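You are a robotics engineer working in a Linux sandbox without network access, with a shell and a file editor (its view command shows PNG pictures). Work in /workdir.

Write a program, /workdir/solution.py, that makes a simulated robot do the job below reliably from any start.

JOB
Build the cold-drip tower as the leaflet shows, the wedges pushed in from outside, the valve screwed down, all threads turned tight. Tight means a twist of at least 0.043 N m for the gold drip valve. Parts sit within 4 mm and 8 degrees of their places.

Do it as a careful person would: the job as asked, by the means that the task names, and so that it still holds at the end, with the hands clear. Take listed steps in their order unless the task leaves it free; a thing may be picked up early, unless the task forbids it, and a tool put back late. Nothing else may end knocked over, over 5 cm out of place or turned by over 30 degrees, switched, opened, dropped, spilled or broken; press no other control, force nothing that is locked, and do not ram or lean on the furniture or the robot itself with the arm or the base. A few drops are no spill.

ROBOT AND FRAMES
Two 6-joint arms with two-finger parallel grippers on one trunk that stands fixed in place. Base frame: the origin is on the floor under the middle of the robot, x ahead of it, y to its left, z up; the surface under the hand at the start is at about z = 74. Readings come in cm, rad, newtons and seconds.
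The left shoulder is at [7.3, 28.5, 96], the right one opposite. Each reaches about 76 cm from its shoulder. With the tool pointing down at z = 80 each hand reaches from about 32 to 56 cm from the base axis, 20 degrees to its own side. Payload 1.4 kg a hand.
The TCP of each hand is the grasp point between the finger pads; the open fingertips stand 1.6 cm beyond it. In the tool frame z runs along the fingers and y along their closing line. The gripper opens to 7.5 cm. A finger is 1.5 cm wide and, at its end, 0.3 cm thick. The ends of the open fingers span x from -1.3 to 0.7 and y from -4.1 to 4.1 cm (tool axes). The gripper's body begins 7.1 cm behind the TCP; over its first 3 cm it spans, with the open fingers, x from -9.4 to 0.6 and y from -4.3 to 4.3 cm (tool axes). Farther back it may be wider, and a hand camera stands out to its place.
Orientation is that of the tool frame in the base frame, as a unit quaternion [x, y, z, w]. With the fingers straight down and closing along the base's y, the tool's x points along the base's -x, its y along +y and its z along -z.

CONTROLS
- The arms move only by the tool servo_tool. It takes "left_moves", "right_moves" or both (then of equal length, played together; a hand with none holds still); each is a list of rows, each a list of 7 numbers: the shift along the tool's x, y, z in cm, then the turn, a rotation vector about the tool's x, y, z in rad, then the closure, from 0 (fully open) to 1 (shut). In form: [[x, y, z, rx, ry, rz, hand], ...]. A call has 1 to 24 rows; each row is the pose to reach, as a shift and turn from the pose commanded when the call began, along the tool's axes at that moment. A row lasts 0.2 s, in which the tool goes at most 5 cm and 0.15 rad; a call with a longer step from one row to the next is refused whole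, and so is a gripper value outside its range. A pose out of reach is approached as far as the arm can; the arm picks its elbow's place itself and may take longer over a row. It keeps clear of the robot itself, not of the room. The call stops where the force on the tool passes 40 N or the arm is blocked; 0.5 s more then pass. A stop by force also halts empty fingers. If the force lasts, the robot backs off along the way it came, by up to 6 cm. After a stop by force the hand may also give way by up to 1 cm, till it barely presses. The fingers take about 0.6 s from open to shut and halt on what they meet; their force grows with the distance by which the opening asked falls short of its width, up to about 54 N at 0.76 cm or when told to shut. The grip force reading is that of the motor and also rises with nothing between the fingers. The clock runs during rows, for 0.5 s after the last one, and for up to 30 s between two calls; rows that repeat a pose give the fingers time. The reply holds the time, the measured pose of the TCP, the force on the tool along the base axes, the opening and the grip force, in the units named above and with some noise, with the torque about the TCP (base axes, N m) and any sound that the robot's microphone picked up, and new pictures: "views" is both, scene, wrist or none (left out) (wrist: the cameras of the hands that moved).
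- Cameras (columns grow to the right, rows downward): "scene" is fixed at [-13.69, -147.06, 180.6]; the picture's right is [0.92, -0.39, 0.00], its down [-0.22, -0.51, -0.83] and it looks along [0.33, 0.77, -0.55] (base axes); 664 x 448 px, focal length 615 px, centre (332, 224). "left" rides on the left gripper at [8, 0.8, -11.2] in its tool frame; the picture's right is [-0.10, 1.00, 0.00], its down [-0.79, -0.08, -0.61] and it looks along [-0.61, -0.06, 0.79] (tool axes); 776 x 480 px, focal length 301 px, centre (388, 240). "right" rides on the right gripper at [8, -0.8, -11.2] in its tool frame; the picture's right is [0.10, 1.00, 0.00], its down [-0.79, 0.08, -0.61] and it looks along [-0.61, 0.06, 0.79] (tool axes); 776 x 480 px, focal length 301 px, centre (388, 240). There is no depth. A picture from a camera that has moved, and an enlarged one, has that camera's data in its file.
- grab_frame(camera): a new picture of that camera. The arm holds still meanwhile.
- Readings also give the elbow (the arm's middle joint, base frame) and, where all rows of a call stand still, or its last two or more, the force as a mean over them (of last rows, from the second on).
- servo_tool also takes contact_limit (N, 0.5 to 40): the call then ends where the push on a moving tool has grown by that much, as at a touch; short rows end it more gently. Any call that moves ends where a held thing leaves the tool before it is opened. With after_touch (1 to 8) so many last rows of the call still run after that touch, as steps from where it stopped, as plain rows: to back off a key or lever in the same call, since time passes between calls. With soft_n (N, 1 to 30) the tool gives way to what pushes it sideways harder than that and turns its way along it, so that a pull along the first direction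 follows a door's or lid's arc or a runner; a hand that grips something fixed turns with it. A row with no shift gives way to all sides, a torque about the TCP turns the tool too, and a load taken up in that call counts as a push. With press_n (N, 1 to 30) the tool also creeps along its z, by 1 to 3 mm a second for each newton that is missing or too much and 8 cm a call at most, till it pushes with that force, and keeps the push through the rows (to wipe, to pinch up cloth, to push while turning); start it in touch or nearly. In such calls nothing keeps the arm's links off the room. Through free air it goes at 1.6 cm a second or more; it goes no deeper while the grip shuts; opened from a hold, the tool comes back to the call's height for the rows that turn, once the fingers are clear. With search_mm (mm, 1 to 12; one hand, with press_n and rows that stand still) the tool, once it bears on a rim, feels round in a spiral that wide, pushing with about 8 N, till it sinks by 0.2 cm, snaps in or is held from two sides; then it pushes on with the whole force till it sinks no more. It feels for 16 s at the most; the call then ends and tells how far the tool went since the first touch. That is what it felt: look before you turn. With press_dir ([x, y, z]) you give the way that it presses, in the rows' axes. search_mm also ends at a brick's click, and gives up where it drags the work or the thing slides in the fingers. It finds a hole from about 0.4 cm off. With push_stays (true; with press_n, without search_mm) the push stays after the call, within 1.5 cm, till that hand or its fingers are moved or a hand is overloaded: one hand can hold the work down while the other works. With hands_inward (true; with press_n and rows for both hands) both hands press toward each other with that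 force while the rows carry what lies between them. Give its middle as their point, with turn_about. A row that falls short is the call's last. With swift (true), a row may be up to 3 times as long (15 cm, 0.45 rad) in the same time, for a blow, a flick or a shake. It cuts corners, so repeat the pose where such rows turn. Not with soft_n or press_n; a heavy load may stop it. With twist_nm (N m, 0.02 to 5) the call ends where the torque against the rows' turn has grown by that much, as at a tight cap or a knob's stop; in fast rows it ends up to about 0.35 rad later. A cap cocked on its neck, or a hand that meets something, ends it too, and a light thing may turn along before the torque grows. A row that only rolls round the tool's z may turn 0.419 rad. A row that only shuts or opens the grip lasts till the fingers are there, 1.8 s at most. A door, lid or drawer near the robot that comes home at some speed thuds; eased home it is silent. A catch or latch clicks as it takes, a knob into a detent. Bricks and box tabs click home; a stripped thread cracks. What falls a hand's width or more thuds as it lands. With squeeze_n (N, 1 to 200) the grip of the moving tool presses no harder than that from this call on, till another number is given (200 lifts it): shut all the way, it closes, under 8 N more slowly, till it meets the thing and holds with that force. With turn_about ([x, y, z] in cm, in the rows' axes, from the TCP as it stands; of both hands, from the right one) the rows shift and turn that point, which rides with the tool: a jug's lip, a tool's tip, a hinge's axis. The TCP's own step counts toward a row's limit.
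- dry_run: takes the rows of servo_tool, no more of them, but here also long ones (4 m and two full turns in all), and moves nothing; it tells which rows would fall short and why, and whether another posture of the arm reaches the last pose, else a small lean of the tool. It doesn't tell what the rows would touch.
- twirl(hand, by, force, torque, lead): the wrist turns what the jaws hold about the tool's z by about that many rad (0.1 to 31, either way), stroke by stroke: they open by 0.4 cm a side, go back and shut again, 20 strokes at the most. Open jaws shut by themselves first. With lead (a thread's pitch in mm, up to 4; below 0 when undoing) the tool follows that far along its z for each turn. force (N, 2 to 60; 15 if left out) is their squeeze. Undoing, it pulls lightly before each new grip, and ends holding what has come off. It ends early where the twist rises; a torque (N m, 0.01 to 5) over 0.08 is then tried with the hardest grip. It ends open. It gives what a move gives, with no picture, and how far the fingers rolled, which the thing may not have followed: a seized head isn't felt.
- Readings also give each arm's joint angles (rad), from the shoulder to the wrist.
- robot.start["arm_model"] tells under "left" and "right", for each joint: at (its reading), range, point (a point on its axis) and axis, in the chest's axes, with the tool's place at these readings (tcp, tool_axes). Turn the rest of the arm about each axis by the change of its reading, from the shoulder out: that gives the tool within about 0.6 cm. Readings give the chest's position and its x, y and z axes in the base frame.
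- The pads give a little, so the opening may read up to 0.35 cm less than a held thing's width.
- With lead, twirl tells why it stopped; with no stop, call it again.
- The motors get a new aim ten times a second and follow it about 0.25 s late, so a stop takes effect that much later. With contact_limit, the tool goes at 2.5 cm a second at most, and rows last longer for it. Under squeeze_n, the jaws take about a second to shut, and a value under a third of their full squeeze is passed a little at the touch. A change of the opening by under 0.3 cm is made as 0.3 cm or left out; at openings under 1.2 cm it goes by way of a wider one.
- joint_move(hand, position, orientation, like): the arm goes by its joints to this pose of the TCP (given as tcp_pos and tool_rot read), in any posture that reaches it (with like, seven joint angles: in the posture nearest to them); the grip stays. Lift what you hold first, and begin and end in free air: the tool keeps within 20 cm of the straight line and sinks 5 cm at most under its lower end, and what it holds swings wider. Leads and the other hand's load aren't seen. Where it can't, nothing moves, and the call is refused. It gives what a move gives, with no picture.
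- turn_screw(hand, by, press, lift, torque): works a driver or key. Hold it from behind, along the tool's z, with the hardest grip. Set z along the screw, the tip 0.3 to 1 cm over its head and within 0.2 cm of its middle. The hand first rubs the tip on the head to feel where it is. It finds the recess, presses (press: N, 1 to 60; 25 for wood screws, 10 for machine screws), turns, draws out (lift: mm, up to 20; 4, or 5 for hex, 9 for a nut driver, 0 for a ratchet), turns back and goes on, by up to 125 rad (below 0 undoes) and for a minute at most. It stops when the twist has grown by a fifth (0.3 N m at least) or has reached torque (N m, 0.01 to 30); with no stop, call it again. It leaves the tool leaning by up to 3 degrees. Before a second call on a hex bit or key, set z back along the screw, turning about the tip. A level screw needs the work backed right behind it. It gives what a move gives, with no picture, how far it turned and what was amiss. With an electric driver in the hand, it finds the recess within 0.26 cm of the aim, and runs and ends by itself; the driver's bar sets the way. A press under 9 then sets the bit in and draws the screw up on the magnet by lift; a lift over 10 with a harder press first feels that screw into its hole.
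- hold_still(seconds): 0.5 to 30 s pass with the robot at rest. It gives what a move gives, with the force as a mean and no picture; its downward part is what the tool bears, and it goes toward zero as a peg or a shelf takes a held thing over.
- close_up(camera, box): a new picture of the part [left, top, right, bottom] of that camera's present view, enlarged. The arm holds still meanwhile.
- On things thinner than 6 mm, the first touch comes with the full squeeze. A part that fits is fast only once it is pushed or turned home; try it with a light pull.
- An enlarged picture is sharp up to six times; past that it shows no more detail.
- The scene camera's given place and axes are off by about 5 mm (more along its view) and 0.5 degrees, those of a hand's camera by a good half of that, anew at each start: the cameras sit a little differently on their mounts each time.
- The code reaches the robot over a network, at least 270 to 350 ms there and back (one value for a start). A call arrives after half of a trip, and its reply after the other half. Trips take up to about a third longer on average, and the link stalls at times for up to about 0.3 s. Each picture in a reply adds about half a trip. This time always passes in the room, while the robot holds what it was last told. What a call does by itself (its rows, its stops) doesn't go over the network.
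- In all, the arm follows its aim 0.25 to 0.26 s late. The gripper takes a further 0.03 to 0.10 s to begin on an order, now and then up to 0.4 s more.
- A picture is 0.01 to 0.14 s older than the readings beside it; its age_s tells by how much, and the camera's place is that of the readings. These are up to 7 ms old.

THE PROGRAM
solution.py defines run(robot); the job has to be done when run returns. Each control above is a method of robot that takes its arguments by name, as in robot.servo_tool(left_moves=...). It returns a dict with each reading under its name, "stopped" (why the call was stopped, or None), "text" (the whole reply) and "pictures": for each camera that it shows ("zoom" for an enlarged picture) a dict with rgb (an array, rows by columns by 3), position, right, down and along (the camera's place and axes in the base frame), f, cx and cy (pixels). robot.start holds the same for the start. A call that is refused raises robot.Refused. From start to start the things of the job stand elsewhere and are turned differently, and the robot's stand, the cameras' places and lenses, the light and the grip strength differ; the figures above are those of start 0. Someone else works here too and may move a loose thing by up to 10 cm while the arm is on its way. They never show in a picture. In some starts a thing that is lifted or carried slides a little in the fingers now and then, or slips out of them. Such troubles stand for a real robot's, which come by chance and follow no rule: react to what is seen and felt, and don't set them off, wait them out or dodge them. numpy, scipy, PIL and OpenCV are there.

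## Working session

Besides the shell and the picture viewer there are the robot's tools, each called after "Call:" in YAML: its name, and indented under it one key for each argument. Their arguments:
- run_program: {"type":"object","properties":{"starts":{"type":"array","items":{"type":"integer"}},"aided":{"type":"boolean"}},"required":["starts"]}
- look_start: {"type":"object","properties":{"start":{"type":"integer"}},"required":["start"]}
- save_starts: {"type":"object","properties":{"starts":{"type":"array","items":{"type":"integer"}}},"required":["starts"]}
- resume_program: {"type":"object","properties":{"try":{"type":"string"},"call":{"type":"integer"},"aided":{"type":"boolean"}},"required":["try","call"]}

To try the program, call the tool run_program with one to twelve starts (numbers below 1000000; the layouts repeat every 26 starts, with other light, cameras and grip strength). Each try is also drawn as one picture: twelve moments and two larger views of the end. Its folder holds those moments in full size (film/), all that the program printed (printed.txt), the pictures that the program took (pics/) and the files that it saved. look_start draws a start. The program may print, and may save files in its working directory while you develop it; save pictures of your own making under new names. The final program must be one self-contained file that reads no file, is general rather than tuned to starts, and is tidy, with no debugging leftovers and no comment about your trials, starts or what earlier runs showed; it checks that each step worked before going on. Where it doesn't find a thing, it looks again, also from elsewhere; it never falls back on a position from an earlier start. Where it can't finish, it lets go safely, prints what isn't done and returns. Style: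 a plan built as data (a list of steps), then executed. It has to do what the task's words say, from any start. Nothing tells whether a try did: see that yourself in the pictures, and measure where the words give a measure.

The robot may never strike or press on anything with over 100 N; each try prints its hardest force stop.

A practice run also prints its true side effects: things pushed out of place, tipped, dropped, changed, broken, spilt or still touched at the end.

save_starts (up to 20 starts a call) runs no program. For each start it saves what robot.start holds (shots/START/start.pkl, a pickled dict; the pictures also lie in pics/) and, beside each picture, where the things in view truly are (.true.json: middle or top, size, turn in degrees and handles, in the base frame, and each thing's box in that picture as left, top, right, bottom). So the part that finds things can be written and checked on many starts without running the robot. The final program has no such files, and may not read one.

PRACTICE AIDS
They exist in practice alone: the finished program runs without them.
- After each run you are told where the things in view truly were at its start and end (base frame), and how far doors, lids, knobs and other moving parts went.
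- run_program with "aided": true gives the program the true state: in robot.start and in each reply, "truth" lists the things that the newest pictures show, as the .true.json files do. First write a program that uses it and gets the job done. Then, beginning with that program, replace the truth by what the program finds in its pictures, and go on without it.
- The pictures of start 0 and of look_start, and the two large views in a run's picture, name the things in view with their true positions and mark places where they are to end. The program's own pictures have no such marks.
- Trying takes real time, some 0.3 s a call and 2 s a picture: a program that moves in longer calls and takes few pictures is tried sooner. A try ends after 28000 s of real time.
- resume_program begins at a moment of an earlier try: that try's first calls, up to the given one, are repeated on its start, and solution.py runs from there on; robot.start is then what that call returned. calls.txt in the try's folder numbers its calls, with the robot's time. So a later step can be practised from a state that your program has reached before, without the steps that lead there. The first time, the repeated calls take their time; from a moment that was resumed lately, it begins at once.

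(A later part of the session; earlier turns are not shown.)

Call:
run_program:
  starts: [104,105,106,107,109,110,112,113,115,119,121,126]

```text
start 104: the program ran to its end; ended at 2425 s after 1457 calls; force stops 0; side effects: none; picture: runs/052_start104/film.png
truly, at the start (base frame, cm): walnut tower base middle [41.1, -10.4, 75.0], turned -86.0 degrees; walnut upright middle [51.2, 18.8, 86.3], turned -83.0 degrees; bamboo wedge middle [30.2, 1.9, 74.9], turned -21.0 degrees; walnut upright middle [52.2, 9.9, 86.3], turned -83.0 degrees; bamboo wedge middle [28.6, -9.2, 74.9], turned -146.0 degrees; short walnut shelf middle [29.6, 19.9, 75.8], turned -99.0 degrees; long walnut shelf middle [38.5, 18.5, 75.8], turned -99.0 degrees; gold drip dish middle [27.1, -26.9, 74.7], turned -69.0 degrees; small glass carafe middle [58.2, -38.6, 77.1], turned 125.0 degrees; white carafe collar middle [43.9, -56.0, 74.9], turned -94.0 degrees; short brewing glass middle [58.2, -18.3, 76.6], turned 128.0 degrees; steel tea basket middle [23.1, -36.3, 76.3], turned -24.0 degrees; white drip spreader middle [47.8, -38.4, 75.0], turned -154.0 degrees; tall blue water glass middle [47.5, -28.7, 77.7], turned -14.0 degrees; round walnut lid middle [26.1, -46.2, 74.8], turned -21.0 degrees; gold drip valve middle [38.4, -31.3, 74.8], turned -129.0 degrees
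truly, at the end (base frame, cm): walnut tower base middle [34.0, -11.2, 75.0], turned 10.0 degrees; walnut upright middle [26.9, -12.4, 86.3], turned -171.0 degrees; bamboo wedge middle [26.4, -12.5, 97.1], turned -171.0 degrees; walnut upright middle [41.1, -10.0, 86.3], turned -171.0 degrees; bamboo wedge middle [41.6, -9.9, 97.1], turned 9.0 degrees; short walnut shelf middle [34.0, -11.2, 86.2], turned -170.0 degrees; long walnut shelf middle [34.0, -11.2, 95.6], turned -170.0 degrees; gold drip dish middle [33.9, -11.3, 76.2], turned -1.0 degrees; small glass carafe middle [34.0, -11.4, 79.0], turned -135.0 degrees; white carafe collar middle [34.0, -11.4, 82.1], turned -39.0 degrees; short brewing glass middle [33.9, -11.2, 86.9], turned 123.0 degrees; steel tea basket middle [33.9, -11.3, 88.1], turned -149.0 degrees; white drip spreader middle [33.8, -11.3, 90.8], turned -113.0 degrees; tall blue water glass middle [33.9, -11.2, 97.4], turned 165.0 degrees; round walnut lid middle [33.9, -11.1, 101.3], turned 161.0 degrees; gold drip valve middle [33.9, -11.2, 99.6], turned -8.0 degrees
lid: the lid has slipped

start 105: the program ran to its end; ended at 2315 s after 1364 calls; force stops 0; side effects: none; picture: runs/052_start105/film.png
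truly, at the start (base frame, cm): walnut tower base middle [32.1, -15.6, 75.0], turned -179.0 degrees; walnut upright middle [59.0, 23.0, 86.3], turned -83.0 degrees; bamboo wedge middle [29.9, -27.2, 74.9], turned 36.0 degrees; walnut upright middle [60.1, 14.0, 86.3], turned -83.0 degrees; bamboo wedge middle [37.7, -42.7, 74.9], turned -123.0 degrees; short walnut shelf middle [28.5, 24.4, 75.6], turned -97.0 degrees; long walnut shelf middle [29.4, 1.0, 74.6], turned 161.0 degrees; gold drip dish middle [37.9, -33.1, 74.7], turned -64.0 degrees; small glass carafe middle [23.7, -46.7, 77.1], turned 171.0 degrees; white carafe collar middle [28.5, -58.1, 74.9], turned -112.0 degrees; short brewing glass middle [50.7, -21.6, 76.6], turned -37.0 degrees; steel tea basket middle [55.9, -33.4, 76.3], turned 91.0 degrees; white drip spreader middle [56.5, -43.3, 75.0], turned 107.0 degrees; tall blue water glass middle [51.3, 1.0, 77.7], turned 73.0 degrees; round walnut lid middle [47.7, -32.1, 74.8], turned 99.0 degrees; gold drip valve middle [40.5, -55.1, 74.8], turned -11.0 degrees
truly, at the end (base frame, cm): walnut tower base middle [32.0, -15.5, 75.0], turned -179.0 degrees; walnut upright middle [24.8, -15.6, 86.3], turned 179.0 degrees; bamboo wedge middle [39.6, -15.4, 97.1], turned 1.0 degrees; walnut upright middle [39.2, -15.4, 86.3], turned -179.0 degrees; bamboo wedge middle [24.4, -15.6, 97.1], turned 179.0 degrees; short walnut shelf middle [32.0, -15.5, 86.2], turned -179.0 degrees; long walnut shelf middle [32.0, -15.5, 95.6], turned 1.0 degrees; short brewing glass middle [32.0, -15.4, 86.9], turned 145.0 degrees; steel tea basket middle [32.0, -15.4, 88.1], turned 92.0 degrees; white drip spreader middle [31.9, -15.4, 90.8], turned 155.0 degrees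; tall blue water glass middle [31.9, -15.6, 97.4], turned -129.0 degrees; round walnut lid middle [32.0, -15.5, 101.3], turned -16.0 degrees; gold drip valve middle [31.9, -15.6, 99.6], turned 50.0 degrees; beech valve rest middle [48.6, -49.0, 78.1], turned -90.0 degrees; beech shelf rest middle [32.8, 17.4, 74.6], turned -117.0 degrees
dish: the wedge has been moved

start 106: the program ran to its end; ended at 1889 s after 1175 calls; force stops 0; side effects: none; picture: runs/052_start106/film.png
truly, at the start (base frame, cm): walnut tower base middle [44.8, -5.4, 75.0], turned 23.0 degrees; walnut upright middle [58.3, 18.5, 86.3], turned -91.0 degrees; bamboo wedge middle [52.1, -32.8, 74.9], turned 133.0 degrees; walnut upright middle [58.2, 9.5, 86.3], turned -91.0 degrees; bamboo wedge middle [49.9, -17.9, 74.9], turned 27.0 degrees; short walnut shelf middle [27.8, -4.4, 74.6], turned 88.0 degrees; long walnut shelf middle [36.3, 27.9, 75.3], turned -111.0 degrees; gold drip dish middle [30.0, -26.1, 74.7], turned -76.0 degrees; small glass carafe middle [51.4, -54.5, 77.1], turned -5.0 degrees; white carafe collar middle [29.7, -42.9, 74.9], turned 146.0 degrees; short brewing glass middle [39.2, -23.5, 76.6], turned -161.0 degrees; steel tea basket middle [38.4, -39.0, 76.3], turned -90.0 degrees; white drip spreader middle [49.3, -40.7, 75.0], turned 99.0 degrees; tall blue water glass middle [59.7, -23.8, 77.7], turned 91.0 degrees; round walnut lid middle [60.2, -50.4, 74.8], turned 98.0 degrees; gold drip valve middle [62.6, -42.6, 75.3], turned -171.0 degrees
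truly, at the end (base frame, cm): walnut tower base middle [44.8, -5.3, 75.0], turned 23.0 degrees; walnut upright middle [38.2, -8.0, 86.3], turned -157.0 degrees; bamboo wedge middle [37.7, -8.2, 97.1], turned -157.0 degrees; walnut upright middle [51.5, -2.5, 86.3], turned -157.0 degrees; bamboo wedge middle [52.1, -2.3, 97.1], turned 24.0 degrees; short walnut shelf middle [44.9, -5.3, 86.2], turned 23.0 degrees; long walnut shelf middle [44.9, -5.3, 95.6], turned -158.0 degrees; gold drip dish middle [44.7, -5.3, 76.2], turned -39.0 degrees; small glass carafe middle [44.7, -5.3, 79.0], turned 63.0 degrees; white carafe collar middle [44.7, -5.3, 82.1], turned -164.0 degrees; short brewing glass middle [44.8, -5.3, 86.9], turned -138.0 degrees; steel tea basket middle [44.9, -5.3, 88.1], turned 7.0 degrees; white drip spreader middle [44.9, -5.2, 90.8], turned -164.0 degrees; tall blue water glass middle [44.8, -5.2, 97.4], turned 5.0 degrees; round walnut lid middle [44.9, -5.2, 101.3], turned 41.0 degrees; gold drip valve middle [44.8, -5.2, 99.6], turned 145.0 degrees

start 107: the program ran to its end; ended at 2507 s after 1446 calls; force stops 0; side effects: none; picture: runs/052_start107/film.png
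truly, at the start (base frame, cm): walnut tower base middle [41.9, -13.9, 75.0], turned 87.0 degrees; walnut upright middle [55.2, 17.3, 86.3], turned -90.0 degrees; bamboo wedge middle [27.0, -11.3, 74.9], turned -16.0 degrees; walnut upright middle [55.3, 8.3, 86.3], turned -90.0 degrees; bamboo wedge middle [53.8, -17.5, 74.9], turned 14.0 degrees; short walnut shelf middle [24.7, 7.0, 75.8], turned -120.0 degrees; long walnut shelf middle [36.7, 16.1, 75.7], turned -82.0 degrees; gold drip dish middle [29.8, -39.1, 74.7], turned -103.0 degrees; small glass carafe middle [24.0, -59.0, 77.1], turned 49.0 degrees; white carafe collar middle [46.7, -62.6, 74.9], turned 111.0 degrees; short brewing glass middle [35.8, -48.7, 76.6], turned 93.0 degrees; steel tea basket middle [24.5, -24.6, 76.3], turned 177.0 degrees; white drip spreader middle [59.1, -44.5, 75.0], turned -30.0 degrees; tall blue water glass middle [60.3, -57.7, 77.7], turned -112.0 degrees; round walnut lid middle [47.5, -37.1, 74.8], turned -54.0 degrees; gold drip valve middle [55.4, -30.4, 74.8], turned -136.0 degrees
truly, at the end (base frame, cm): walnut tower base middle [31.9, -7.5, 75.0], turned -160.0 degrees; walnut upright middle [25.1, -9.9, 86.3], turned -160.0 degrees; bamboo wedge middle [24.7, -10.0, 97.1], turned -160.0 degrees; walnut upright middle [38.6, -5.1, 86.3], turned -161.0 degrees; bamboo wedge middle [39.1, -4.9, 97.1], turned 20.0 degrees; short walnut shelf middle [31.8, -7.5, 86.2], turned -160.0 degrees; long walnut shelf middle [31.9, -7.5, 95.6], turned -161.0 degrees; gold drip dish middle [31.8, -7.6, 76.2], turned -53.0 degrees; small glass carafe middle [31.6, -7.7, 79.0], turned -54.0 degrees; short brewing glass middle [31.8, -7.4, 86.9], turned 158.0 degrees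; steel tea basket middle [31.7, -7.4, 88.1], turned 152.0 degrees; white drip spreader middle [31.6, -7.4, 90.8], turned 23.0 degrees; tall blue water glass middle [31.8, -7.5, 97.4], turned -162.0 degrees; round walnut lid middle [31.8, -7.5, 101.3], turned -161.0 degrees; gold drip valve middle [31.8, -7.5, 99.6], turned 158.0 degrees; beech valve rest middle [48.6, -54.0, 78.1], turned -90.0 degrees
carafe: the carafe is not where it was

start 109: the program ran to its end; ended at 2255 s after 1328 calls; force stops 0; side effects: none; picture: runs/052_start109/film.png
truly, at the start (base frame, cm): walnut tower base middle [47.6, -22.0, 75.0], turned -90.0 degrees; walnut upright middle [64.2, 13.9, 86.3], turned -114.0 degrees; bamboo wedge middle [58.0, -21.1, 74.9], turned -76.0 degrees; walnut upright middle [60.5, 5.7, 86.3], turned -114.0 degrees; bamboo wedge middle [38.4, -7.6, 74.9], turned -75.0 degrees; short walnut shelf middle [33.5, 7.5, 75.8], turned -93.0 degrees; long walnut shelf middle [43.4, 28.2, 74.6], turned 21.0 degrees; gold drip dish middle [38.8, -40.2, 74.7], turned 146.0 degrees; small glass carafe middle [34.4, -54.8, 77.1], turned 45.0 degrees; white carafe collar middle [42.4, -52.7, 74.9], turned -163.0 degrees; short brewing glass middle [26.2, -34.6, 76.6], turned 105.0 degrees; steel tea basket middle [32.4, -20.4, 76.3], turned -152.0 degrees; white drip spreader middle [61.4, -31.0, 75.0], turned -115.0 degrees; tall blue water glass middle [47.5, -72.6, 77.7], turned 76.0 degrees; round walnut lid middle [52.6, -39.8, 74.8], turned 21.0 degrees; gold drip valve middle [65.5, -54.7, 74.8], turned -16.0 degrees
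truly, at the end (base frame, cm): walnut tower base middle [33.6, -8.8, 75.0], turned 0.0 degrees; walnut upright middle [40.8, -8.8, 86.3], turned 179.0 degrees; bamboo wedge middle [41.3, -8.9, 97.1], turned 0.0 degrees; walnut upright middle [26.4, -8.8, 86.3], turned 180.0 degrees; bamboo wedge middle [25.9, -8.8, 97.1], turned 178.0 degrees; short walnut shelf middle [33.6, -8.8, 86.2], turned 180.0 degrees; long walnut shelf middle [33.6, -8.8, 95.6], turned 0.0 degrees; gold drip dish middle [33.5, -8.9, 76.2], turned 162.0 degrees; small glass carafe middle [33.4, -9.0, 79.0], turned -91.0 degrees; white carafe collar middle [33.3, -9.0, 82.1], turned -133.0 degrees; short brewing glass middle [33.5, -8.7, 86.9], turned 104.0 degrees; steel tea basket middle [33.6, -8.7, 88.1], turned 114.0 degrees; white drip spreader middle [33.6, -8.7, 90.8], turned -106.0 degrees; tall blue water glass middle [33.4, -8.8, 97.4], turned -10.0 degrees; round walnut lid middle [33.5, -8.8, 101.3], turned -22.0 degrees; gold drip valve middle [33.4, -8.8, 99.6], turned 34.0 degrees

start 110: the program ran to its end; ended at 2514 s after 1425 calls; force stops 0; side effects: none; picture: runs/052_start110/film.png
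truly, at the start (base frame, cm): walnut tower base middle [65.4, 11.7, 75.0], turned -88.0 degrees; walnut upright middle [58.2, 40.6, 86.3], turned -93.0 degrees; bamboo wedge middle [43.6, -13.1, 74.9], turned -64.0 degrees; walnut upright middle [57.8, 31.6, 86.3], turned -93.0 degrees; bamboo wedge middle [55.9, 17.4, 74.9], turned -88.0 degrees; short walnut shelf middle [35.9, 43.3, 75.2], turned 80.0 degrees; long walnut shelf middle [38.1, 12.5, 74.6], turned 64.0 degrees; gold drip dish middle [35.7, -3.4, 74.7], turned 171.0 degrees; small glass carafe middle [38.4, -22.3, 77.1], turned -42.0 degrees; white carafe collar middle [48.4, -23.6, 74.9], turned 173.0 degrees; short brewing glass middle [52.1, 0.3, 76.6], turned -86.0 degrees; steel tea basket middle [50.9, -32.7, 76.3], turned -78.0 degrees; white drip spreader middle [52.0, -14.7, 75.0], turned 130.0 degrees; tall blue water glass middle [68.2, -29.4, 77.7], turned 103.0 degrees; round walnut lid middle [69.2, -20.1, 74.8], turned -60.0 degrees; gold drip valve middle [49.9, -44.4, 74.8], turned -145.0 degrees
truly, at the end (base frame, cm): walnut tower base middle [41.2, -11.9, 75.0], turned -129.0 degrees; walnut upright middle [45.7, -6.3, 86.3], turned -129.0 degrees; bamboo wedge middle [46.0, -6.0, 97.1], turned 51.0 degrees; walnut upright middle [36.6, -17.5, 86.3], turned -129.0 degrees; bamboo wedge middle [36.2, -17.9, 97.1], turned -130.0 degrees; short walnut shelf middle [41.1, -11.9, 86.2], turned 51.0 degrees; long walnut shelf middle [41.1, -11.9, 95.6], turned 51.0 degrees; short brewing glass middle [41.2, -11.8, 86.9], turned -96.0 degrees; steel tea basket middle [41.2, -11.8, 88.1], turned -42.0 degrees; white drip spreader middle [41.3, -11.8, 90.8], turned 105.0 degrees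; tall blue water glass middle [41.0, -11.9, 97.4], turned 27.0 degrees; round walnut lid middle [41.1, -12.0, 101.3], turned -178.0 degrees; gold drip valve middle [41.0, -11.9, 99.6], turned 59.0 degrees; beech shelf rest middle [43.2, 29.8, 74.6], turned -90.0 degrees
set the base: the brewing glass has been moved
short shelf: the short shelf has slipped
short shelf: the short shelf has slipped

start 112: the program ran to its end; ended at 2483 s after 1401 calls; force stops 0; side effects: none; picture: runs/052_start112/film.png
truly, at the start (base frame, cm): walnut tower base middle [59.7, 5.9, 75.0], turned -119.0 degrees; walnut upright middle [71.8, 41.2, 86.3], turned -90.0 degrees; bamboo wedge middle [42.3, 5.8, 74.9], turned -161.0 degrees; walnut upright middle [71.7, 32.2, 86.3], turned -90.0 degrees; bamboo wedge middle [41.3, -28.8, 74.9], turned 81.0 degrees; short walnut shelf middle [35.2, 30.5, 75.8], turned 101.0 degrees; long walnut shelf middle [47.4, 33.6, 75.8], turned 80.0 degrees; gold drip dish middle [35.5, -4.9, 74.7], turned -180.0 degrees; small glass carafe middle [38.8, -44.9, 77.1], turned -132.0 degrees; white carafe collar middle [49.8, -27.9, 74.9], turned -25.0 degrees; short brewing glass middle [32.5, -29.2, 76.6], turned 22.0 degrees; steel tea basket middle [59.8, -17.0, 76.3], turned 162.0 degrees; white drip spreader middle [50.3, -39.1, 75.0], turned 116.0 degrees; tall blue water glass middle [50.4, -48.6, 77.7], turned -66.0 degrees; round walnut lid middle [68.0, -12.2, 74.8], turned -97.0 degrees; gold drip valve middle [45.7, -9.4, 74.8], turned 147.0 degrees
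truly, at the end (base frame, cm): walnut tower base middle [38.7, -1.7, 75.0], turned -111.0 degrees; walnut upright middle [41.3, 5.0, 86.3], turned -111.0 degrees; bamboo wedge middle [41.6, 5.5, 97.1], turned 67.0 degrees; walnut upright middle [36.1, -8.4, 86.3], turned -111.0 degrees; bamboo wedge middle [35.9, -8.8, 97.1], turned -112.0 degrees; short walnut shelf middle [38.8, -1.7, 86.2], turned -111.0 degrees; long walnut shelf middle [38.7, -1.7, 95.6], turned -111.0 degrees; gold drip dish middle [38.6, -1.8, 76.2], turned 167.0 degrees; small glass carafe middle [38.6, -1.9, 79.0], turned 148.0 degrees; white carafe collar middle [38.6, -2.0, 82.1], turned 26.0 degrees; short brewing glass middle [38.7, -1.7, 86.9], turned -74.0 degrees; steel tea basket middle [38.7, -1.7, 88.1], turned -145.0 degrees; white drip spreader middle [38.6, -1.7, 90.8], turned -131.0 degrees; tall blue water glass middle [38.7, -1.6, 97.4], turned -29.0 degrees; round walnut lid middle [38.6, -1.6, 101.3], turned -147.0 degrees; gold drip valve middle [38.7, -1.6, 99.6], turned 147.0 degrees
blue glass: the blue glass is not where it was

start 113: the program ran to its end; ended at 2325 s after 1364 calls; force stops 0; side effects: none; picture: runs/052_start113/film.png
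truly, at the start (base frame, cm): walnut tower base middle [31.9, 5.2, 75.0], turned -167.0 degrees; walnut upright middle [46.0, 38.3, 86.3], turned -81.0 degrees; bamboo wedge middle [17.3, 9.8, 74.9], turned 111.0 degrees; walnut upright middle [47.4, 29.4, 86.3], turned -81.0 degrees; bamboo wedge middle [28.1, -5.3, 74.9], turned 7.0 degrees; short walnut shelf middle [24.5, 27.9, 75.8], turned -98.0 degrees; long walnut shelf middle [33.4, 26.7, 75.8], turned -98.0 degrees; gold drip dish middle [22.5, -20.3, 74.7], turned -19.0 degrees; small glass carafe middle [40.2, -31.1, 77.1], turned -129.0 degrees; white carafe collar middle [30.9, -11.1, 74.9], turned -155.0 degrees; short brewing glass middle [51.3, -15.9, 76.6], turned -56.0 degrees; steel tea basket middle [54.8, -29.2, 76.3], turned 26.0 degrees; white drip spreader middle [42.5, -8.3, 75.0], turned 176.0 degrees; tall blue water glass middle [35.0, -49.7, 77.7], turned -6.0 degrees; round walnut lid middle [32.6, -22.8, 74.8], turned -84.0 degrees; gold drip valve middle [21.9, -43.1, 74.8], turned 178.0 degrees
truly, at the end (base frame, cm): walnut tower base middle [32.5, 6.5, 75.0], turned 171.0 degrees; walnut upright middle [39.6, 5.4, 86.3], turned 170.0 degrees; bamboo wedge middle [25.0, 7.9, 97.1], turned 170.0 degrees; walnut upright middle [25.4, 7.8, 86.3], turned 170.0 degrees; bamboo wedge middle [40.1, 5.3, 97.1], turned -9.0 degrees; short walnut shelf middle [32.6, 6.6, 86.2], turned 171.0 degrees; long walnut shelf middle [32.6, 6.6, 95.6], turned -10.0 degrees; gold drip dish middle [32.4, 6.5, 76.2], turned 17.0 degrees; small glass carafe middle [32.3, 6.5, 79.0], turned -1.0 degrees; white carafe collar middle [32.3, 6.5, 82.1], turned 75.0 degrees; short brewing glass middle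 [32.5, 6.5, 86.9], turned -81.0 degrees; steel tea basket middle [32.5, 6.5, 88.1], turned -43.0 degrees; white drip spreader middle [32.4, 6.5, 90.8], turned 152.0 degrees; tall blue water glass middle [32.5, 6.7, 97.4], turned -8.0 degrees; round walnut lid middle [32.4, 6.6, 101.3], turned 122.0 degrees; gold drip valve middle [32.5, 6.7, 99.6], turned 112.0 degrees
draw in what is out of reach: the wedge is not where it was
basket: the blue glass has been moved

start 115: the program ran to its end; ended at 2540 s after 1554 calls; force stops 0; side effects: none; picture: runs/052_start115/film.png
truly, at the start (base frame, cm): walnut tower base middle [61.3, -2.2, 75.0], turned -88.0 degrees; walnut upright middle [57.6, 31.3, 86.3], turned -82.0 degrees; bamboo wedge middle [30.7, -7.1, 74.9], turned 131.0 degrees; walnut upright middle [58.8, 22.4, 86.3], turned -82.0 degrees; bamboo wedge middle [54.5, -33.7, 74.9], turned -75.0 degrees; short walnut shelf middle [34.1, 18.6, 75.6], turned -115.0 degrees; long walnut shelf middle [47.6, 20.0, 75.8], turned -90.0 degrees; gold drip dish middle [43.3, -27.7, 74.7], turned -107.0 degrees; small glass carafe middle [60.9, -52.8, 77.1], turned -131.0 degrees; white carafe collar middle [39.0, -52.6, 74.9], turned 70.0 degrees; short brewing glass middle [56.5, -25.8, 76.6], turned -138.0 degrees; steel tea basket middle [48.6, -12.1, 76.3], turned -150.0 degrees; white drip spreader middle [48.2, -44.3, 75.0], turned 13.0 degrees; tall blue water glass middle [67.3, -42.7, 77.7], turned 46.0 degrees; round walnut lid middle [80.0, -28.3, 74.8], turned -97.0 degrees; gold drip valve middle [29.7, -41.3, 74.8], turned -148.0 degrees
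truly, at the end (base frame, cm): walnut tower base middle [36.5, -2.9, 75.0], turned -111.0 degrees; walnut upright middle [33.9, -9.6, 86.3], turned -111.0 degrees; bamboo wedge middle [39.1, 4.2, 97.1], turned 69.0 degrees; walnut upright middle [39.0, 3.8, 86.3], turned -111.0 degrees; bamboo wedge middle [33.7, -10.0, 97.1], turned -111.0 degrees; short walnut shelf middle [36.5, -2.9, 86.2], turned -111.0 degrees; long walnut shelf middle [36.5, -2.9, 95.6], turned -111.0 degrees; short brewing glass middle [36.5, -2.9, 86.9], turned 127.0 degrees; steel tea basket middle [36.6, -2.8, 88.1], turned -111.0 degrees; white drip spreader middle [36.6, -2.9, 90.8], turned 113.0 degrees; tall blue water glass middle [36.3, -2.9, 97.4], turned -16.0 degrees; round walnut lid middle [36.4, -3.0, 101.3], turned 170.0 degrees; gold drip valve middle [36.3, -2.9, 99.6], turned -175.0 degrees
draw in what is out of reach: the lid is not where it was
lid: the lid is not where it was
valve: the valve has slipped

start 119: the program ran to its end; ended at 2061 s after 1217 calls; force stops 0; side effects: none; picture: runs/052_start119/film.png
truly, at the start (base frame, cm): walnut tower base middle [45.2, 3.7, 75.0], turned -175.0 degrees; walnut upright middle [61.2, 44.6, 86.3], turned -69.0 degrees; bamboo wedge middle [44.6, -17.5, 74.9], turned 179.0 degrees; walnut upright middle [64.4, 36.2, 86.3], turned -69.0 degrees; bamboo wedge middle [29.5, 9.2, 74.9], turned 14.0 degrees; short walnut shelf middle [29.8, 39.1, 75.5], turned -95.0 degrees; long walnut shelf middle [37.8, 30.7, 75.8], turned -95.0 degrees; gold drip dish middle [46.9, -40.5, 74.7], turned -139.0 degrees; small glass carafe middle [31.1, -33.5, 77.1], turned 14.0 degrees; white carafe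 collar middle [26.5, -25.7, 74.9], turned 71.0 degrees; short brewing glass middle [34.9, -22.8, 76.6], turned -124.0 degrees; steel tea basket middle [54.2, -12.9, 76.3], turned -131.0 degrees; white drip spreader middle [68.2, -34.4, 75.0], turned 35.0 degrees; tall blue water glass middle [46.9, 19.5, 77.7], turned -154.0 degrees; round walnut lid middle [33.9, -12.9, 74.8], turned -178.0 degrees; gold drip valve middle [40.8, -38.9, 74.8], turned -108.0 degrees
truly, at the end (base frame, cm): walnut tower base middle [37.8, 1.5, 75.0], turned -109.0 degrees; walnut upright middle [35.4, -5.2, 86.3], turned -110.0 degrees; bamboo wedge middle [35.2, -5.6, 97.1], turned -110.0 degrees; walnut upright middle [40.2, 8.4, 86.3], turned -109.0 degrees; bamboo wedge middle [40.3, 8.7, 97.1], turned 71.0 degrees; short walnut shelf middle [37.8, 1.6, 86.2], turned -110.0 degrees; long walnut shelf middle [37.8, 1.6, 95.6], turned 70.0 degrees; short brewing glass middle [37.8, 1.7, 86.9], turned 126.0 degrees; steel tea basket middle [37.8, 1.8, 88.1], turned -76.0 degrees; white drip spreader middle [37.7, 1.8, 90.8], turned 45.0 degrees; tall blue water glass middle [37.7, 1.6, 97.4], turned 56.0 degrees; round walnut lid middle [37.8, 1.6, 101.3], turned 32.0 degrees; gold drip valve middle [37.7, 1.6, 99.6], turned 96.0 degrees; beech shelf rest middle [37.3, 33.8, 74.6], turned -95.0 degrees

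start 121: the program ran to its end; ended at 2170 s after 1314 calls; force stops 0; side effects: none; picture: runs/052_start121/film.png
truly, at the start (base frame, cm): walnut tower base middle [38.7, -11.0, 75.0], turned -172.0 degrees; walnut upright middle [63.3, 31.8, 86.3], turned -96.0 degrees; bamboo wedge middle [35.9, 11.4, 74.9], turned 154.0 degrees; walnut upright middle [62.4, 22.8, 86.3], turned -96.0 degrees; bamboo wedge middle [44.4, 8.4, 74.9], turned -69.0 degrees; short walnut shelf middle [24.8, 7.2, 75.3], turned -107.0 degrees; long walnut shelf middle [45.3, 30.8, 74.6], turned 131.0 degrees; gold drip dish middle [39.1, -40.6, 74.7], turned -78.0 degrees; small glass carafe middle [29.1, -40.9, 77.1], turned 160.0 degrees; white carafe collar middle [65.3, -42.7, 74.9], turned -134.0 degrees; short brewing glass middle [29.4, -25.4, 76.6], turned 59.0 degrees; steel tea basket middle [53.4, -24.6, 76.3], turned -50.0 degrees; white drip spreader middle [40.2, -51.3, 75.0], turned 27.0 degrees; tall blue water glass middle [43.8, -24.7, 77.7], turned -155.0 degrees; round walnut lid middle [58.1, -52.1, 74.8], turned -137.0 degrees; gold drip valve middle [38.3, -32.7, 74.8], turned -141.0 degrees
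truly, at the end (base frame, cm): walnut tower base middle [36.6, -7.6, 75.0], turned 70.0 degrees; walnut upright middle [39.0, -0.9, 86.3], turned -111.0 degrees; bamboo wedge middle [34.0, -14.8, 97.1], turned -110.0 degrees; walnut upright middle [34.1, -14.4, 86.3], turned -110.0 degrees; bamboo wedge middle [39.3, -0.3, 97.1], turned 70.0 degrees; short walnut shelf middle [36.6, -7.6, 86.2], turned -110.0 degrees; long walnut shelf middle [36.6, -7.6, 95.6], turned 70.0 degrees; gold drip dish middle [36.5, -7.6, 76.2], turned 8.0 degrees; small glass carafe middle [36.4, -7.6, 79.0], turned 82.0 degrees; white carafe collar middle [36.4, -7.6, 82.1], turned -138.0 degrees; short brewing glass middle [36.7, -7.6, 86.9], turned -66.0 degrees; steel tea basket middle [36.8, -7.6, 88.1], turned 19.0 degrees; white drip spreader middle [36.8, -7.5, 90.8], turned 142.0 degrees; tall blue water glass middle [36.4, -7.7, 97.4], turned 102.0 degrees; round walnut lid middle [36.5, -7.7, 101.3], turned 137.0 degrees; gold drip valve middle [36.4, -7.7, 99.6], turned 71.0 degrees
dish: the spreader has been moved
dish: the valve has been moved

start 126: the program ran to its end; ended at 2304 s after 1375 calls; force stops 0; side effects: none; picture: runs/052_start126/film.png
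truly, at the start (base frame, cm): walnut tower base middle [51.2, 4.3, 75.0], turned -92.0 degrees; walnut upright middle [65.7, 36.8, 86.3], turned -114.0 degrees; bamboo wedge middle [37.1, 20.9, 74.9], turned -36.0 degrees; walnut upright middle [62.0, 28.6, 86.3], turned -114.0 degrees; bamboo wedge middle [38.8, 6.3, 74.9], turned 144.0 degrees; short walnut shelf middle [36.5, 33.9, 75.8], turned 94.0 degrees; long walnut shelf middle [48.8, 33.5, 75.8], turned -80.0 degrees; gold drip dish middle [40.9, -45.1, 74.7], turned -34.0 degrees; small glass carafe middle [48.2, -14.4, 77.1], turned -89.0 degrees; white carafe collar middle [41.1, -31.2, 74.9], turned 168.0 degrees; short brewing glass middle [63.0, -0.5, 76.6], turned 53.0 degrees; steel tea basket middle [80.3, -17.4, 76.3], turned -144.0 degrees; white drip spreader middle [39.9, -5.4, 75.0], turned -90.0 degrees; tall blue water glass middle [64.8, 15.9, 77.7], turned 24.0 degrees; round walnut lid middle [66.6, -44.5, 74.8], turned -97.0 degrees; gold drip valve middle [50.3, -33.8, 74.8], turned 141.0 degrees
truly, at the end (base frame, cm): walnut tower base middle [38.3, -8.7, 75.0], turned -90.0 degrees; walnut upright middle [38.3, -1.5, 86.3], turned -90.0 degrees; bamboo wedge middle [38.3, -0.7, 97.1], turned 90.0 degrees; walnut upright middle [38.3, -15.8, 86.3], turned -90.0 degrees; bamboo wedge middle [38.4, -16.3, 97.1], turned -89.0 degrees; short walnut shelf middle [38.4, -8.6, 86.2], turned 90.0 degrees; long walnut shelf middle [38.3, -8.6, 95.6], turned -90.0 degrees; gold drip dish middle [38.3, -8.8, 76.2], turned -49.0 degrees; small glass carafe middle [38.2, -8.9, 79.0], turned -26.0 degrees; white carafe collar middle [38.2, -8.9, 82.1], turned 153.0 degrees; short brewing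 glass middle [38.3, -8.8, 86.9], turned 79.0 degrees; steel tea basket middle [38.4, -8.7, 88.1], turned -31.0 degrees; white drip spreader middle [38.3, -8.6, 90.8], turned -119.0 degrees; tall blue water glass middle [38.2, -8.7, 97.4], turned 83.0 degrees; round walnut lid middle [38.2, -8.7, 101.3], turned 68.0 degrees; gold drip valve middle [38.2, -8.7, 99.6], turned 9.0 degrees
second upright: the upright does not sit in its place
```

```bash
cd /workdir
for s in 126; do grep -v "steer\|searched" runs/052_start$s/log.txt | grep -n -A22 "STEP second upright" | cut -c1-200 | head -60; grep -v "steer\|searched" runs/052_start$s/log.txt | grep -A40 "STEP first wedge" | cut -c1-200; done
```

```text
29: 193  315.9 STEP second upright
30- 193  315.9 PICK upright left cost 0.72 tilt 55 [66.13 36.44 86.28]
31- 213  351.3   held [ -1.58   0.83   1.24 -14.13  -6.75  -6.59] w 1.15
32- 213  351.3 PLACE second upright
33- 224  368.0   cams [[24.0, -1.0, 95.0], [30.0, -33.0, 97.0]]
34- 236  382.5   DROP upright True gate 1.6 out 1.25 [ 0.1 -0.6]  l:bas- l:upr100 r:bas96 r:upr89
35- 243  391.8 TROUBLE the upright does not sit in its place
36- 243  391.8   check [ 0.9  2.8 -3.4  6.2 -5.6  4.5] bas100 l:upr97 r:bas96 r:upr93
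37- 246  401.6 PICK upright right cost 0.42 tilt 25 [38.33 -2.02 86.64]
38- 265  441.3   held [-0.28 -0.65 -0.32  7.39 -2.82  6.  ] w 1.18
39- 265  441.3 PLACE second upright
40- 276  454.1   cams [[26.0, -3.0, 105.0], [33.0, 22.0, 93.0]]
41- 309  493.8   DROP upright False gate 1.6 out 1.57 [-2.6 -2.4] l:upr90 r:bas100 r:upr99 l:bas85 l:upr92
42- 324  511.0   DROP upright True gate 1.6 out 1.11 [-0.1  0.3]  r:bas94 r:upr99 l:bas86 l:upr93
43- 333  524.7   check [-0.2  0.2  0.  -3.9 -0.   3.1] :bas77 r:upr98 l:bas77 l:upr98
44- 334  527.2 SNAP second upright cpu 199
45- 334  527.2 STEP dish
46- 334  527.2 PICK dish right cost 4.5 tilt 20 [ 40.66 -45.63  74.74]
47- 351  556.2   held [-1.55 -0.11 -0.65  1.62 -2.81 -2.85] w 5.67
48- 351  556.2 PLACE dish
49- 364  572.9   cams [[42.0, -10.0, 87.0], [25.0, 8.0, 96.0]]
50- 375  592.5   DROP dish True gate 0.45 out 0.1 [0.3 1. ]  r:bas96 r:dis86 l:bas90 l:dis90
51- 378  595.2   check [ 0.3  1.  -0.  -1.8  3.3  1.2] :bas96 r:dis84 l:bas95 l:dis90
 880 1386.6 STEP first wedge
 880 1386.6 PICK wedge right cost 1.76 tilt 38 [39.02  6.03 74.88]
 902 1438.2   held [-1.83 -0.39 -1.85 -0.26 -8.82 -1.94] w 1.55
 902 1438.2 PLACE first wedge
 916 1471.5   cams [[39.0, -34.0, 107.0], [23.0, 0.0, 123.0]]
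 941 1503.1   check [  0.1   8.4   0.5 -13.3  -4.3  -6.5] :wed89 l:lon98 l:upr76 l:wed59
 942 1505.8 SNAP first wedge cpu 291
 942 1505.8 STEP press the first wedge home
 959 1539.7   check [  0.6   0.4   0.8  -8.9 -17.2 -15.4]  r:lon83 r:upr85 r:wed85
 960 1541.8 SNAP press the first wedge home cpu 292
 960 1541.8 STEP second wedge
 960 1541.8 PICK wedge left cost 1.07 tilt 30 [37.41 20.66 74.88]
 975 1572.4   held [ 1.   -0.14 -0.37  1.6   0.66 -0.14] w 1.5
 975 1572.4 PLACE the table
 982 1579.5   cams [[26.0, 16.0, 85.0]]
 988 1590.8   DROP wedge True gate 0.3 out 0.03 [ 1.4 -1.1]  l:wed75
 991 1596.1   check [  2.   -1.4  -0.4  -3.  -10.2  -5.3]  l:wed78
 991 1596.1 PICK wedge right cost 1.24 tilt 30 [36.81 15.14 74.93]
1006 1630.2   held [ 1.58 -0.54  1.3   7.8   7.58 -7.16] w 1.5
1006 1630.2 PLACE second wedge
1018 1651.5   cams [[39.0, -10.0, 109.0], [20.0, 17.0, 106.0]]
1046 1686.3   check [-0.1 -8.3  0.7 13.2  2.4  8.8] :wed93 l:lon83 l:upr90 l:wed75
1047 1688.9 SNAP second wedge cpu 304
1047 1688.9 STEP press the second wedge home
1062 1714.4   check [ 0.3  0.   0.5  3.  -4.2  5.4]  r:lon96 r:upr80 r:wed80
1063 1716.4 SNAP press the second wedge home cpu 305
1063 1716.4 STEP blue glass
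1063 1716.4 PICK blue glass left cost 0.48 tilt 38 [65.11 15.39 77.75]
1081 1754.1   held [ 0.26 -0.23 -0.06  4.78 -1.93 -5.69] w 5.53
1081 1754.1 PLACE blue glass
1092 1772.5   cams [[35.0, 4.0, 107.0], [22.0, -24.0, 113.0]]
1101 1784.0   DROP blue glass True gate 2.6 out 1.67 [ 0.7 -1. ]  l:lon73 l:blu58 r:lon75 r:blu58
1109 1795.6   check [-0.1 -0.  -0.1  1.1 -2.7 -3.4] blu72 r:lon76 r:blu37! r:blu61
1110 1798.4 SNAP blue glass cpu 312
1110 1798.4 STEP lid
1110 1798.4 PICK lid right cost 0.78 tilt 38 [ 66.42 -45.16  74.86]
1128 1828.1   held [-0.89 -0.07 -0.07 -1.15 -8.15 -2.98] w 5.45
1128 1828.1 PLACE lid
1142 1859.1   cams [[27.0, -17.0, 110.0], [28.0, 14.0, 114.0]]
1157 1877.5   DROP lid True gate 0.72 out 0.07 [-0.5  0.1]  r:blu63 r:lid82 l:blu70 l:lid70
1161 1883.1   check [ -0.4  -0.1  -0.1   0.9   1.3 -18.9] :blu58 r:lid79 l:blu68 l:lid83
```

```bash
cd /workdir && cat src/80_fasteners.py src/90_plan.py
```

```text
# ---------------------------------------------------------------- the wedges and the valve

KNOB_SQUEEZE, KNOB_PUSH = 20, 10
PITCH, TIGHT = 0.1, 0.043


def press_wedge(world, name):
    """Squeezes a wedge home between one finger on its head and the other behind the upright."""
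    wedge, seat = world.placed[name], SEATS[name]
    costs = np.array([clamping_costs(arm, seat_pose(seat, world.poses()), obstacles(world, wedge)) for arm in world.arms])
    side, number = np.unravel_index(costs.argmin(), costs.shape)
    arm, clamp = world.arms[side], CLAMPS[number]
    seating = Seating(arm, wedge, seat)
    out = max(seating.out(), 0)
    opening = min(clamp.width + 2 * out + 1.4, FULL_OPENING)
    reach_for(arm, wedge, clamp._replace(tool=shifted(clamp.tool, out * X)), opening)
    arm.grip(0.0, 40)
    wedge.local = wedge.local @ pose(np.clip(out + clamp.width - arm.opening, 0, out) * X)
    wedge.loosen(doubt(0.2, 0.03))
    arm.grip(opening)
    back_away(arm)
    seating.check(0.0)
    if seating.out() > 0.15:
        raise Trouble('the wedge is not home')


def see_to_wedge(world, name):
    """Looks whether a wedge is still home, and presses it back if it has worked loose."""
    wedge = world.placed[name]
    seating = Seating(min(world.arms, key=lambda arm: np.linalg.norm(arm.nominal_shoulder[:3, 3] - wedge.middle)), wedge, SEATS[name])
    wedge.loosen(doubt(0.1, 0.02))
    if not seating.look_from_aside() or seating.out() > 0.15:
        press_wedge(world, name)


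def screw_down(world):
    """Turns the valve, stroke by stroke, until it sinks no more and the twist has grown.

    The hand pushes down as it turns, so that the glass holds in its shelf until the twist is well over what is due."""
    valve, lid = world.placed['valve'], world.placed['lid']
    _, arm, grasp, span = best_stroke(world.arms, valve.pose, obstacles(world, valve, lid))

    def look():
        view = world.picture(arm.camera, np.vstack([lid.surroundings(1.0), carry(valve.pose, 10 * Z)]))
        if not all([world.follow(view, lid, lenience=0.15), world.follow(view, valve)]):
            raise Trouble('the valve is not to be seen')
        return (inverse(lid.pose @ SEATS['valve'].local) @ valve.pose)[2, 3]

    def stroke():
        knob = carry(valve.pose, KNOB * Z)
        close_on(arm, valve, grasp, KNOB_SQUEEZE)
        try:
            arm.bear_down(KNOB_PUSH)
            angle = -arm.circle(knob, -span, free=False)
            twists.append(arm.twist)
        finally:
            arm.bear_down(0.0)
        arm.grip(KNOB_OPENING)
        arm.circle(knob, angle, rise=0.5)
        world.placed['base'].loosen(doubt(0.1, 1e-3, rise=1e-3, yaw=0.01))
        valve.loosen(doubt(0.05, 0.01))
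        look()
        steer(arm, arm.tool, lambda: valve.pose @ grasp.tool, look, tolerances(0.25, 0.15, 0.03, 0.05), 3)
        return angle

    reach_for(arm, valve, grasp, KNOB_OPENING)
    heights, twists, idle = [look()], [], 0
    while idle < 6 and len(twists) * span < 14 * np.pi:
        due = PITCH * stroke() / (2 * np.pi)
        heights.append(look())
        idle = idle + 1 if heights[-2] - heights[-1] < 0.6 * due else 0
        grown = min(twists[-2:]) - np.median(twists[:-idle - 1] or twists)
        if idle and heights[-1] < 0.0 and (grown > 1.3 * TIGHT or idle > 2):
            return back_away(arm)
    raise Trouble('the valve does not run down its thread')


# ---------------------------------------------------------------- the plan

Step = namedtuple('Step', 'name action arguments needed', defaults=((), True))
PLAN = [
    Step('look over the table', survey),
    Step('draw in what is out of reach', gather, needed=False),
    Step('choose the site', choose_site),
    Step('set the base', set_base),
    *[Step(name, fit_part, (name,)) for name in list(SEATS)[:10]],
    Step('first wedge', fit_part, ('first wedge',)),
    Step('press the first wedge home', press_wedge, ('first wedge',)),
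    Step('second wedge', fit_part, ('second wedge',)),
    Step('press the second wedge home', press_wedge, ('second wedge',)),
    *[Step(name, fit_part, (name,)) for name in ('blue glass', 'lid', 'valve')],
    Step('screw the valve down', screw_down),
    Step('see to the first wedge', see_to_wedge, ('first wedge',)),
    Step('see to the second wedge', see_to_wedge, ('second wedge',)),
]
ATTEMPTS = 7


def recover(world):
    """Brings the hands into a state from which a step can begin anew, and notes the poses at which it went wrong."""
    for arm in world.arms:
        arm.snags.append(arm.pose)
        if arm.slipped:
            mend_hold(arm)
        back_away(arm, least=0 if arm.held else 8)
    find_lost(world)


def carry_out(world, step):
    """Tries a step until it has worked; tells whether it has."""
    for arm in world.arms:
        arm.snags.clear()
    for world.attempt in range(ATTEMPTS):
        try:
            if world.attempt:
                recover(world)
            step.action(world, *step.arguments)
            return True
        except (Trouble, world.robot.Refused, ValueError, IndexError) as trouble:
            print(f'{step.name}: {trouble}')
    return False


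def clear_hand(world, arm):
    """Sets down what a hand holds and takes it away from the work."""
    if arm.held:
        put_down(arm)
    back_away(arm)
    park(arm)


def run(robot):
    world = World(robot)
    done = sum(1 for _ in itertools.takewhile(lambda step: carry_out(world, step) or not step.needed, PLAN))
    for arm in sorted(world.arms, key=lambda arm: not arm.held):
        carry_out(world, Step(f'clear the {arm.side} hand', clear_hand, (arm,)))
    if done < len(PLAN):
        print('Not done:', ', '.join(step.name for step in PLAN[done:]))
```

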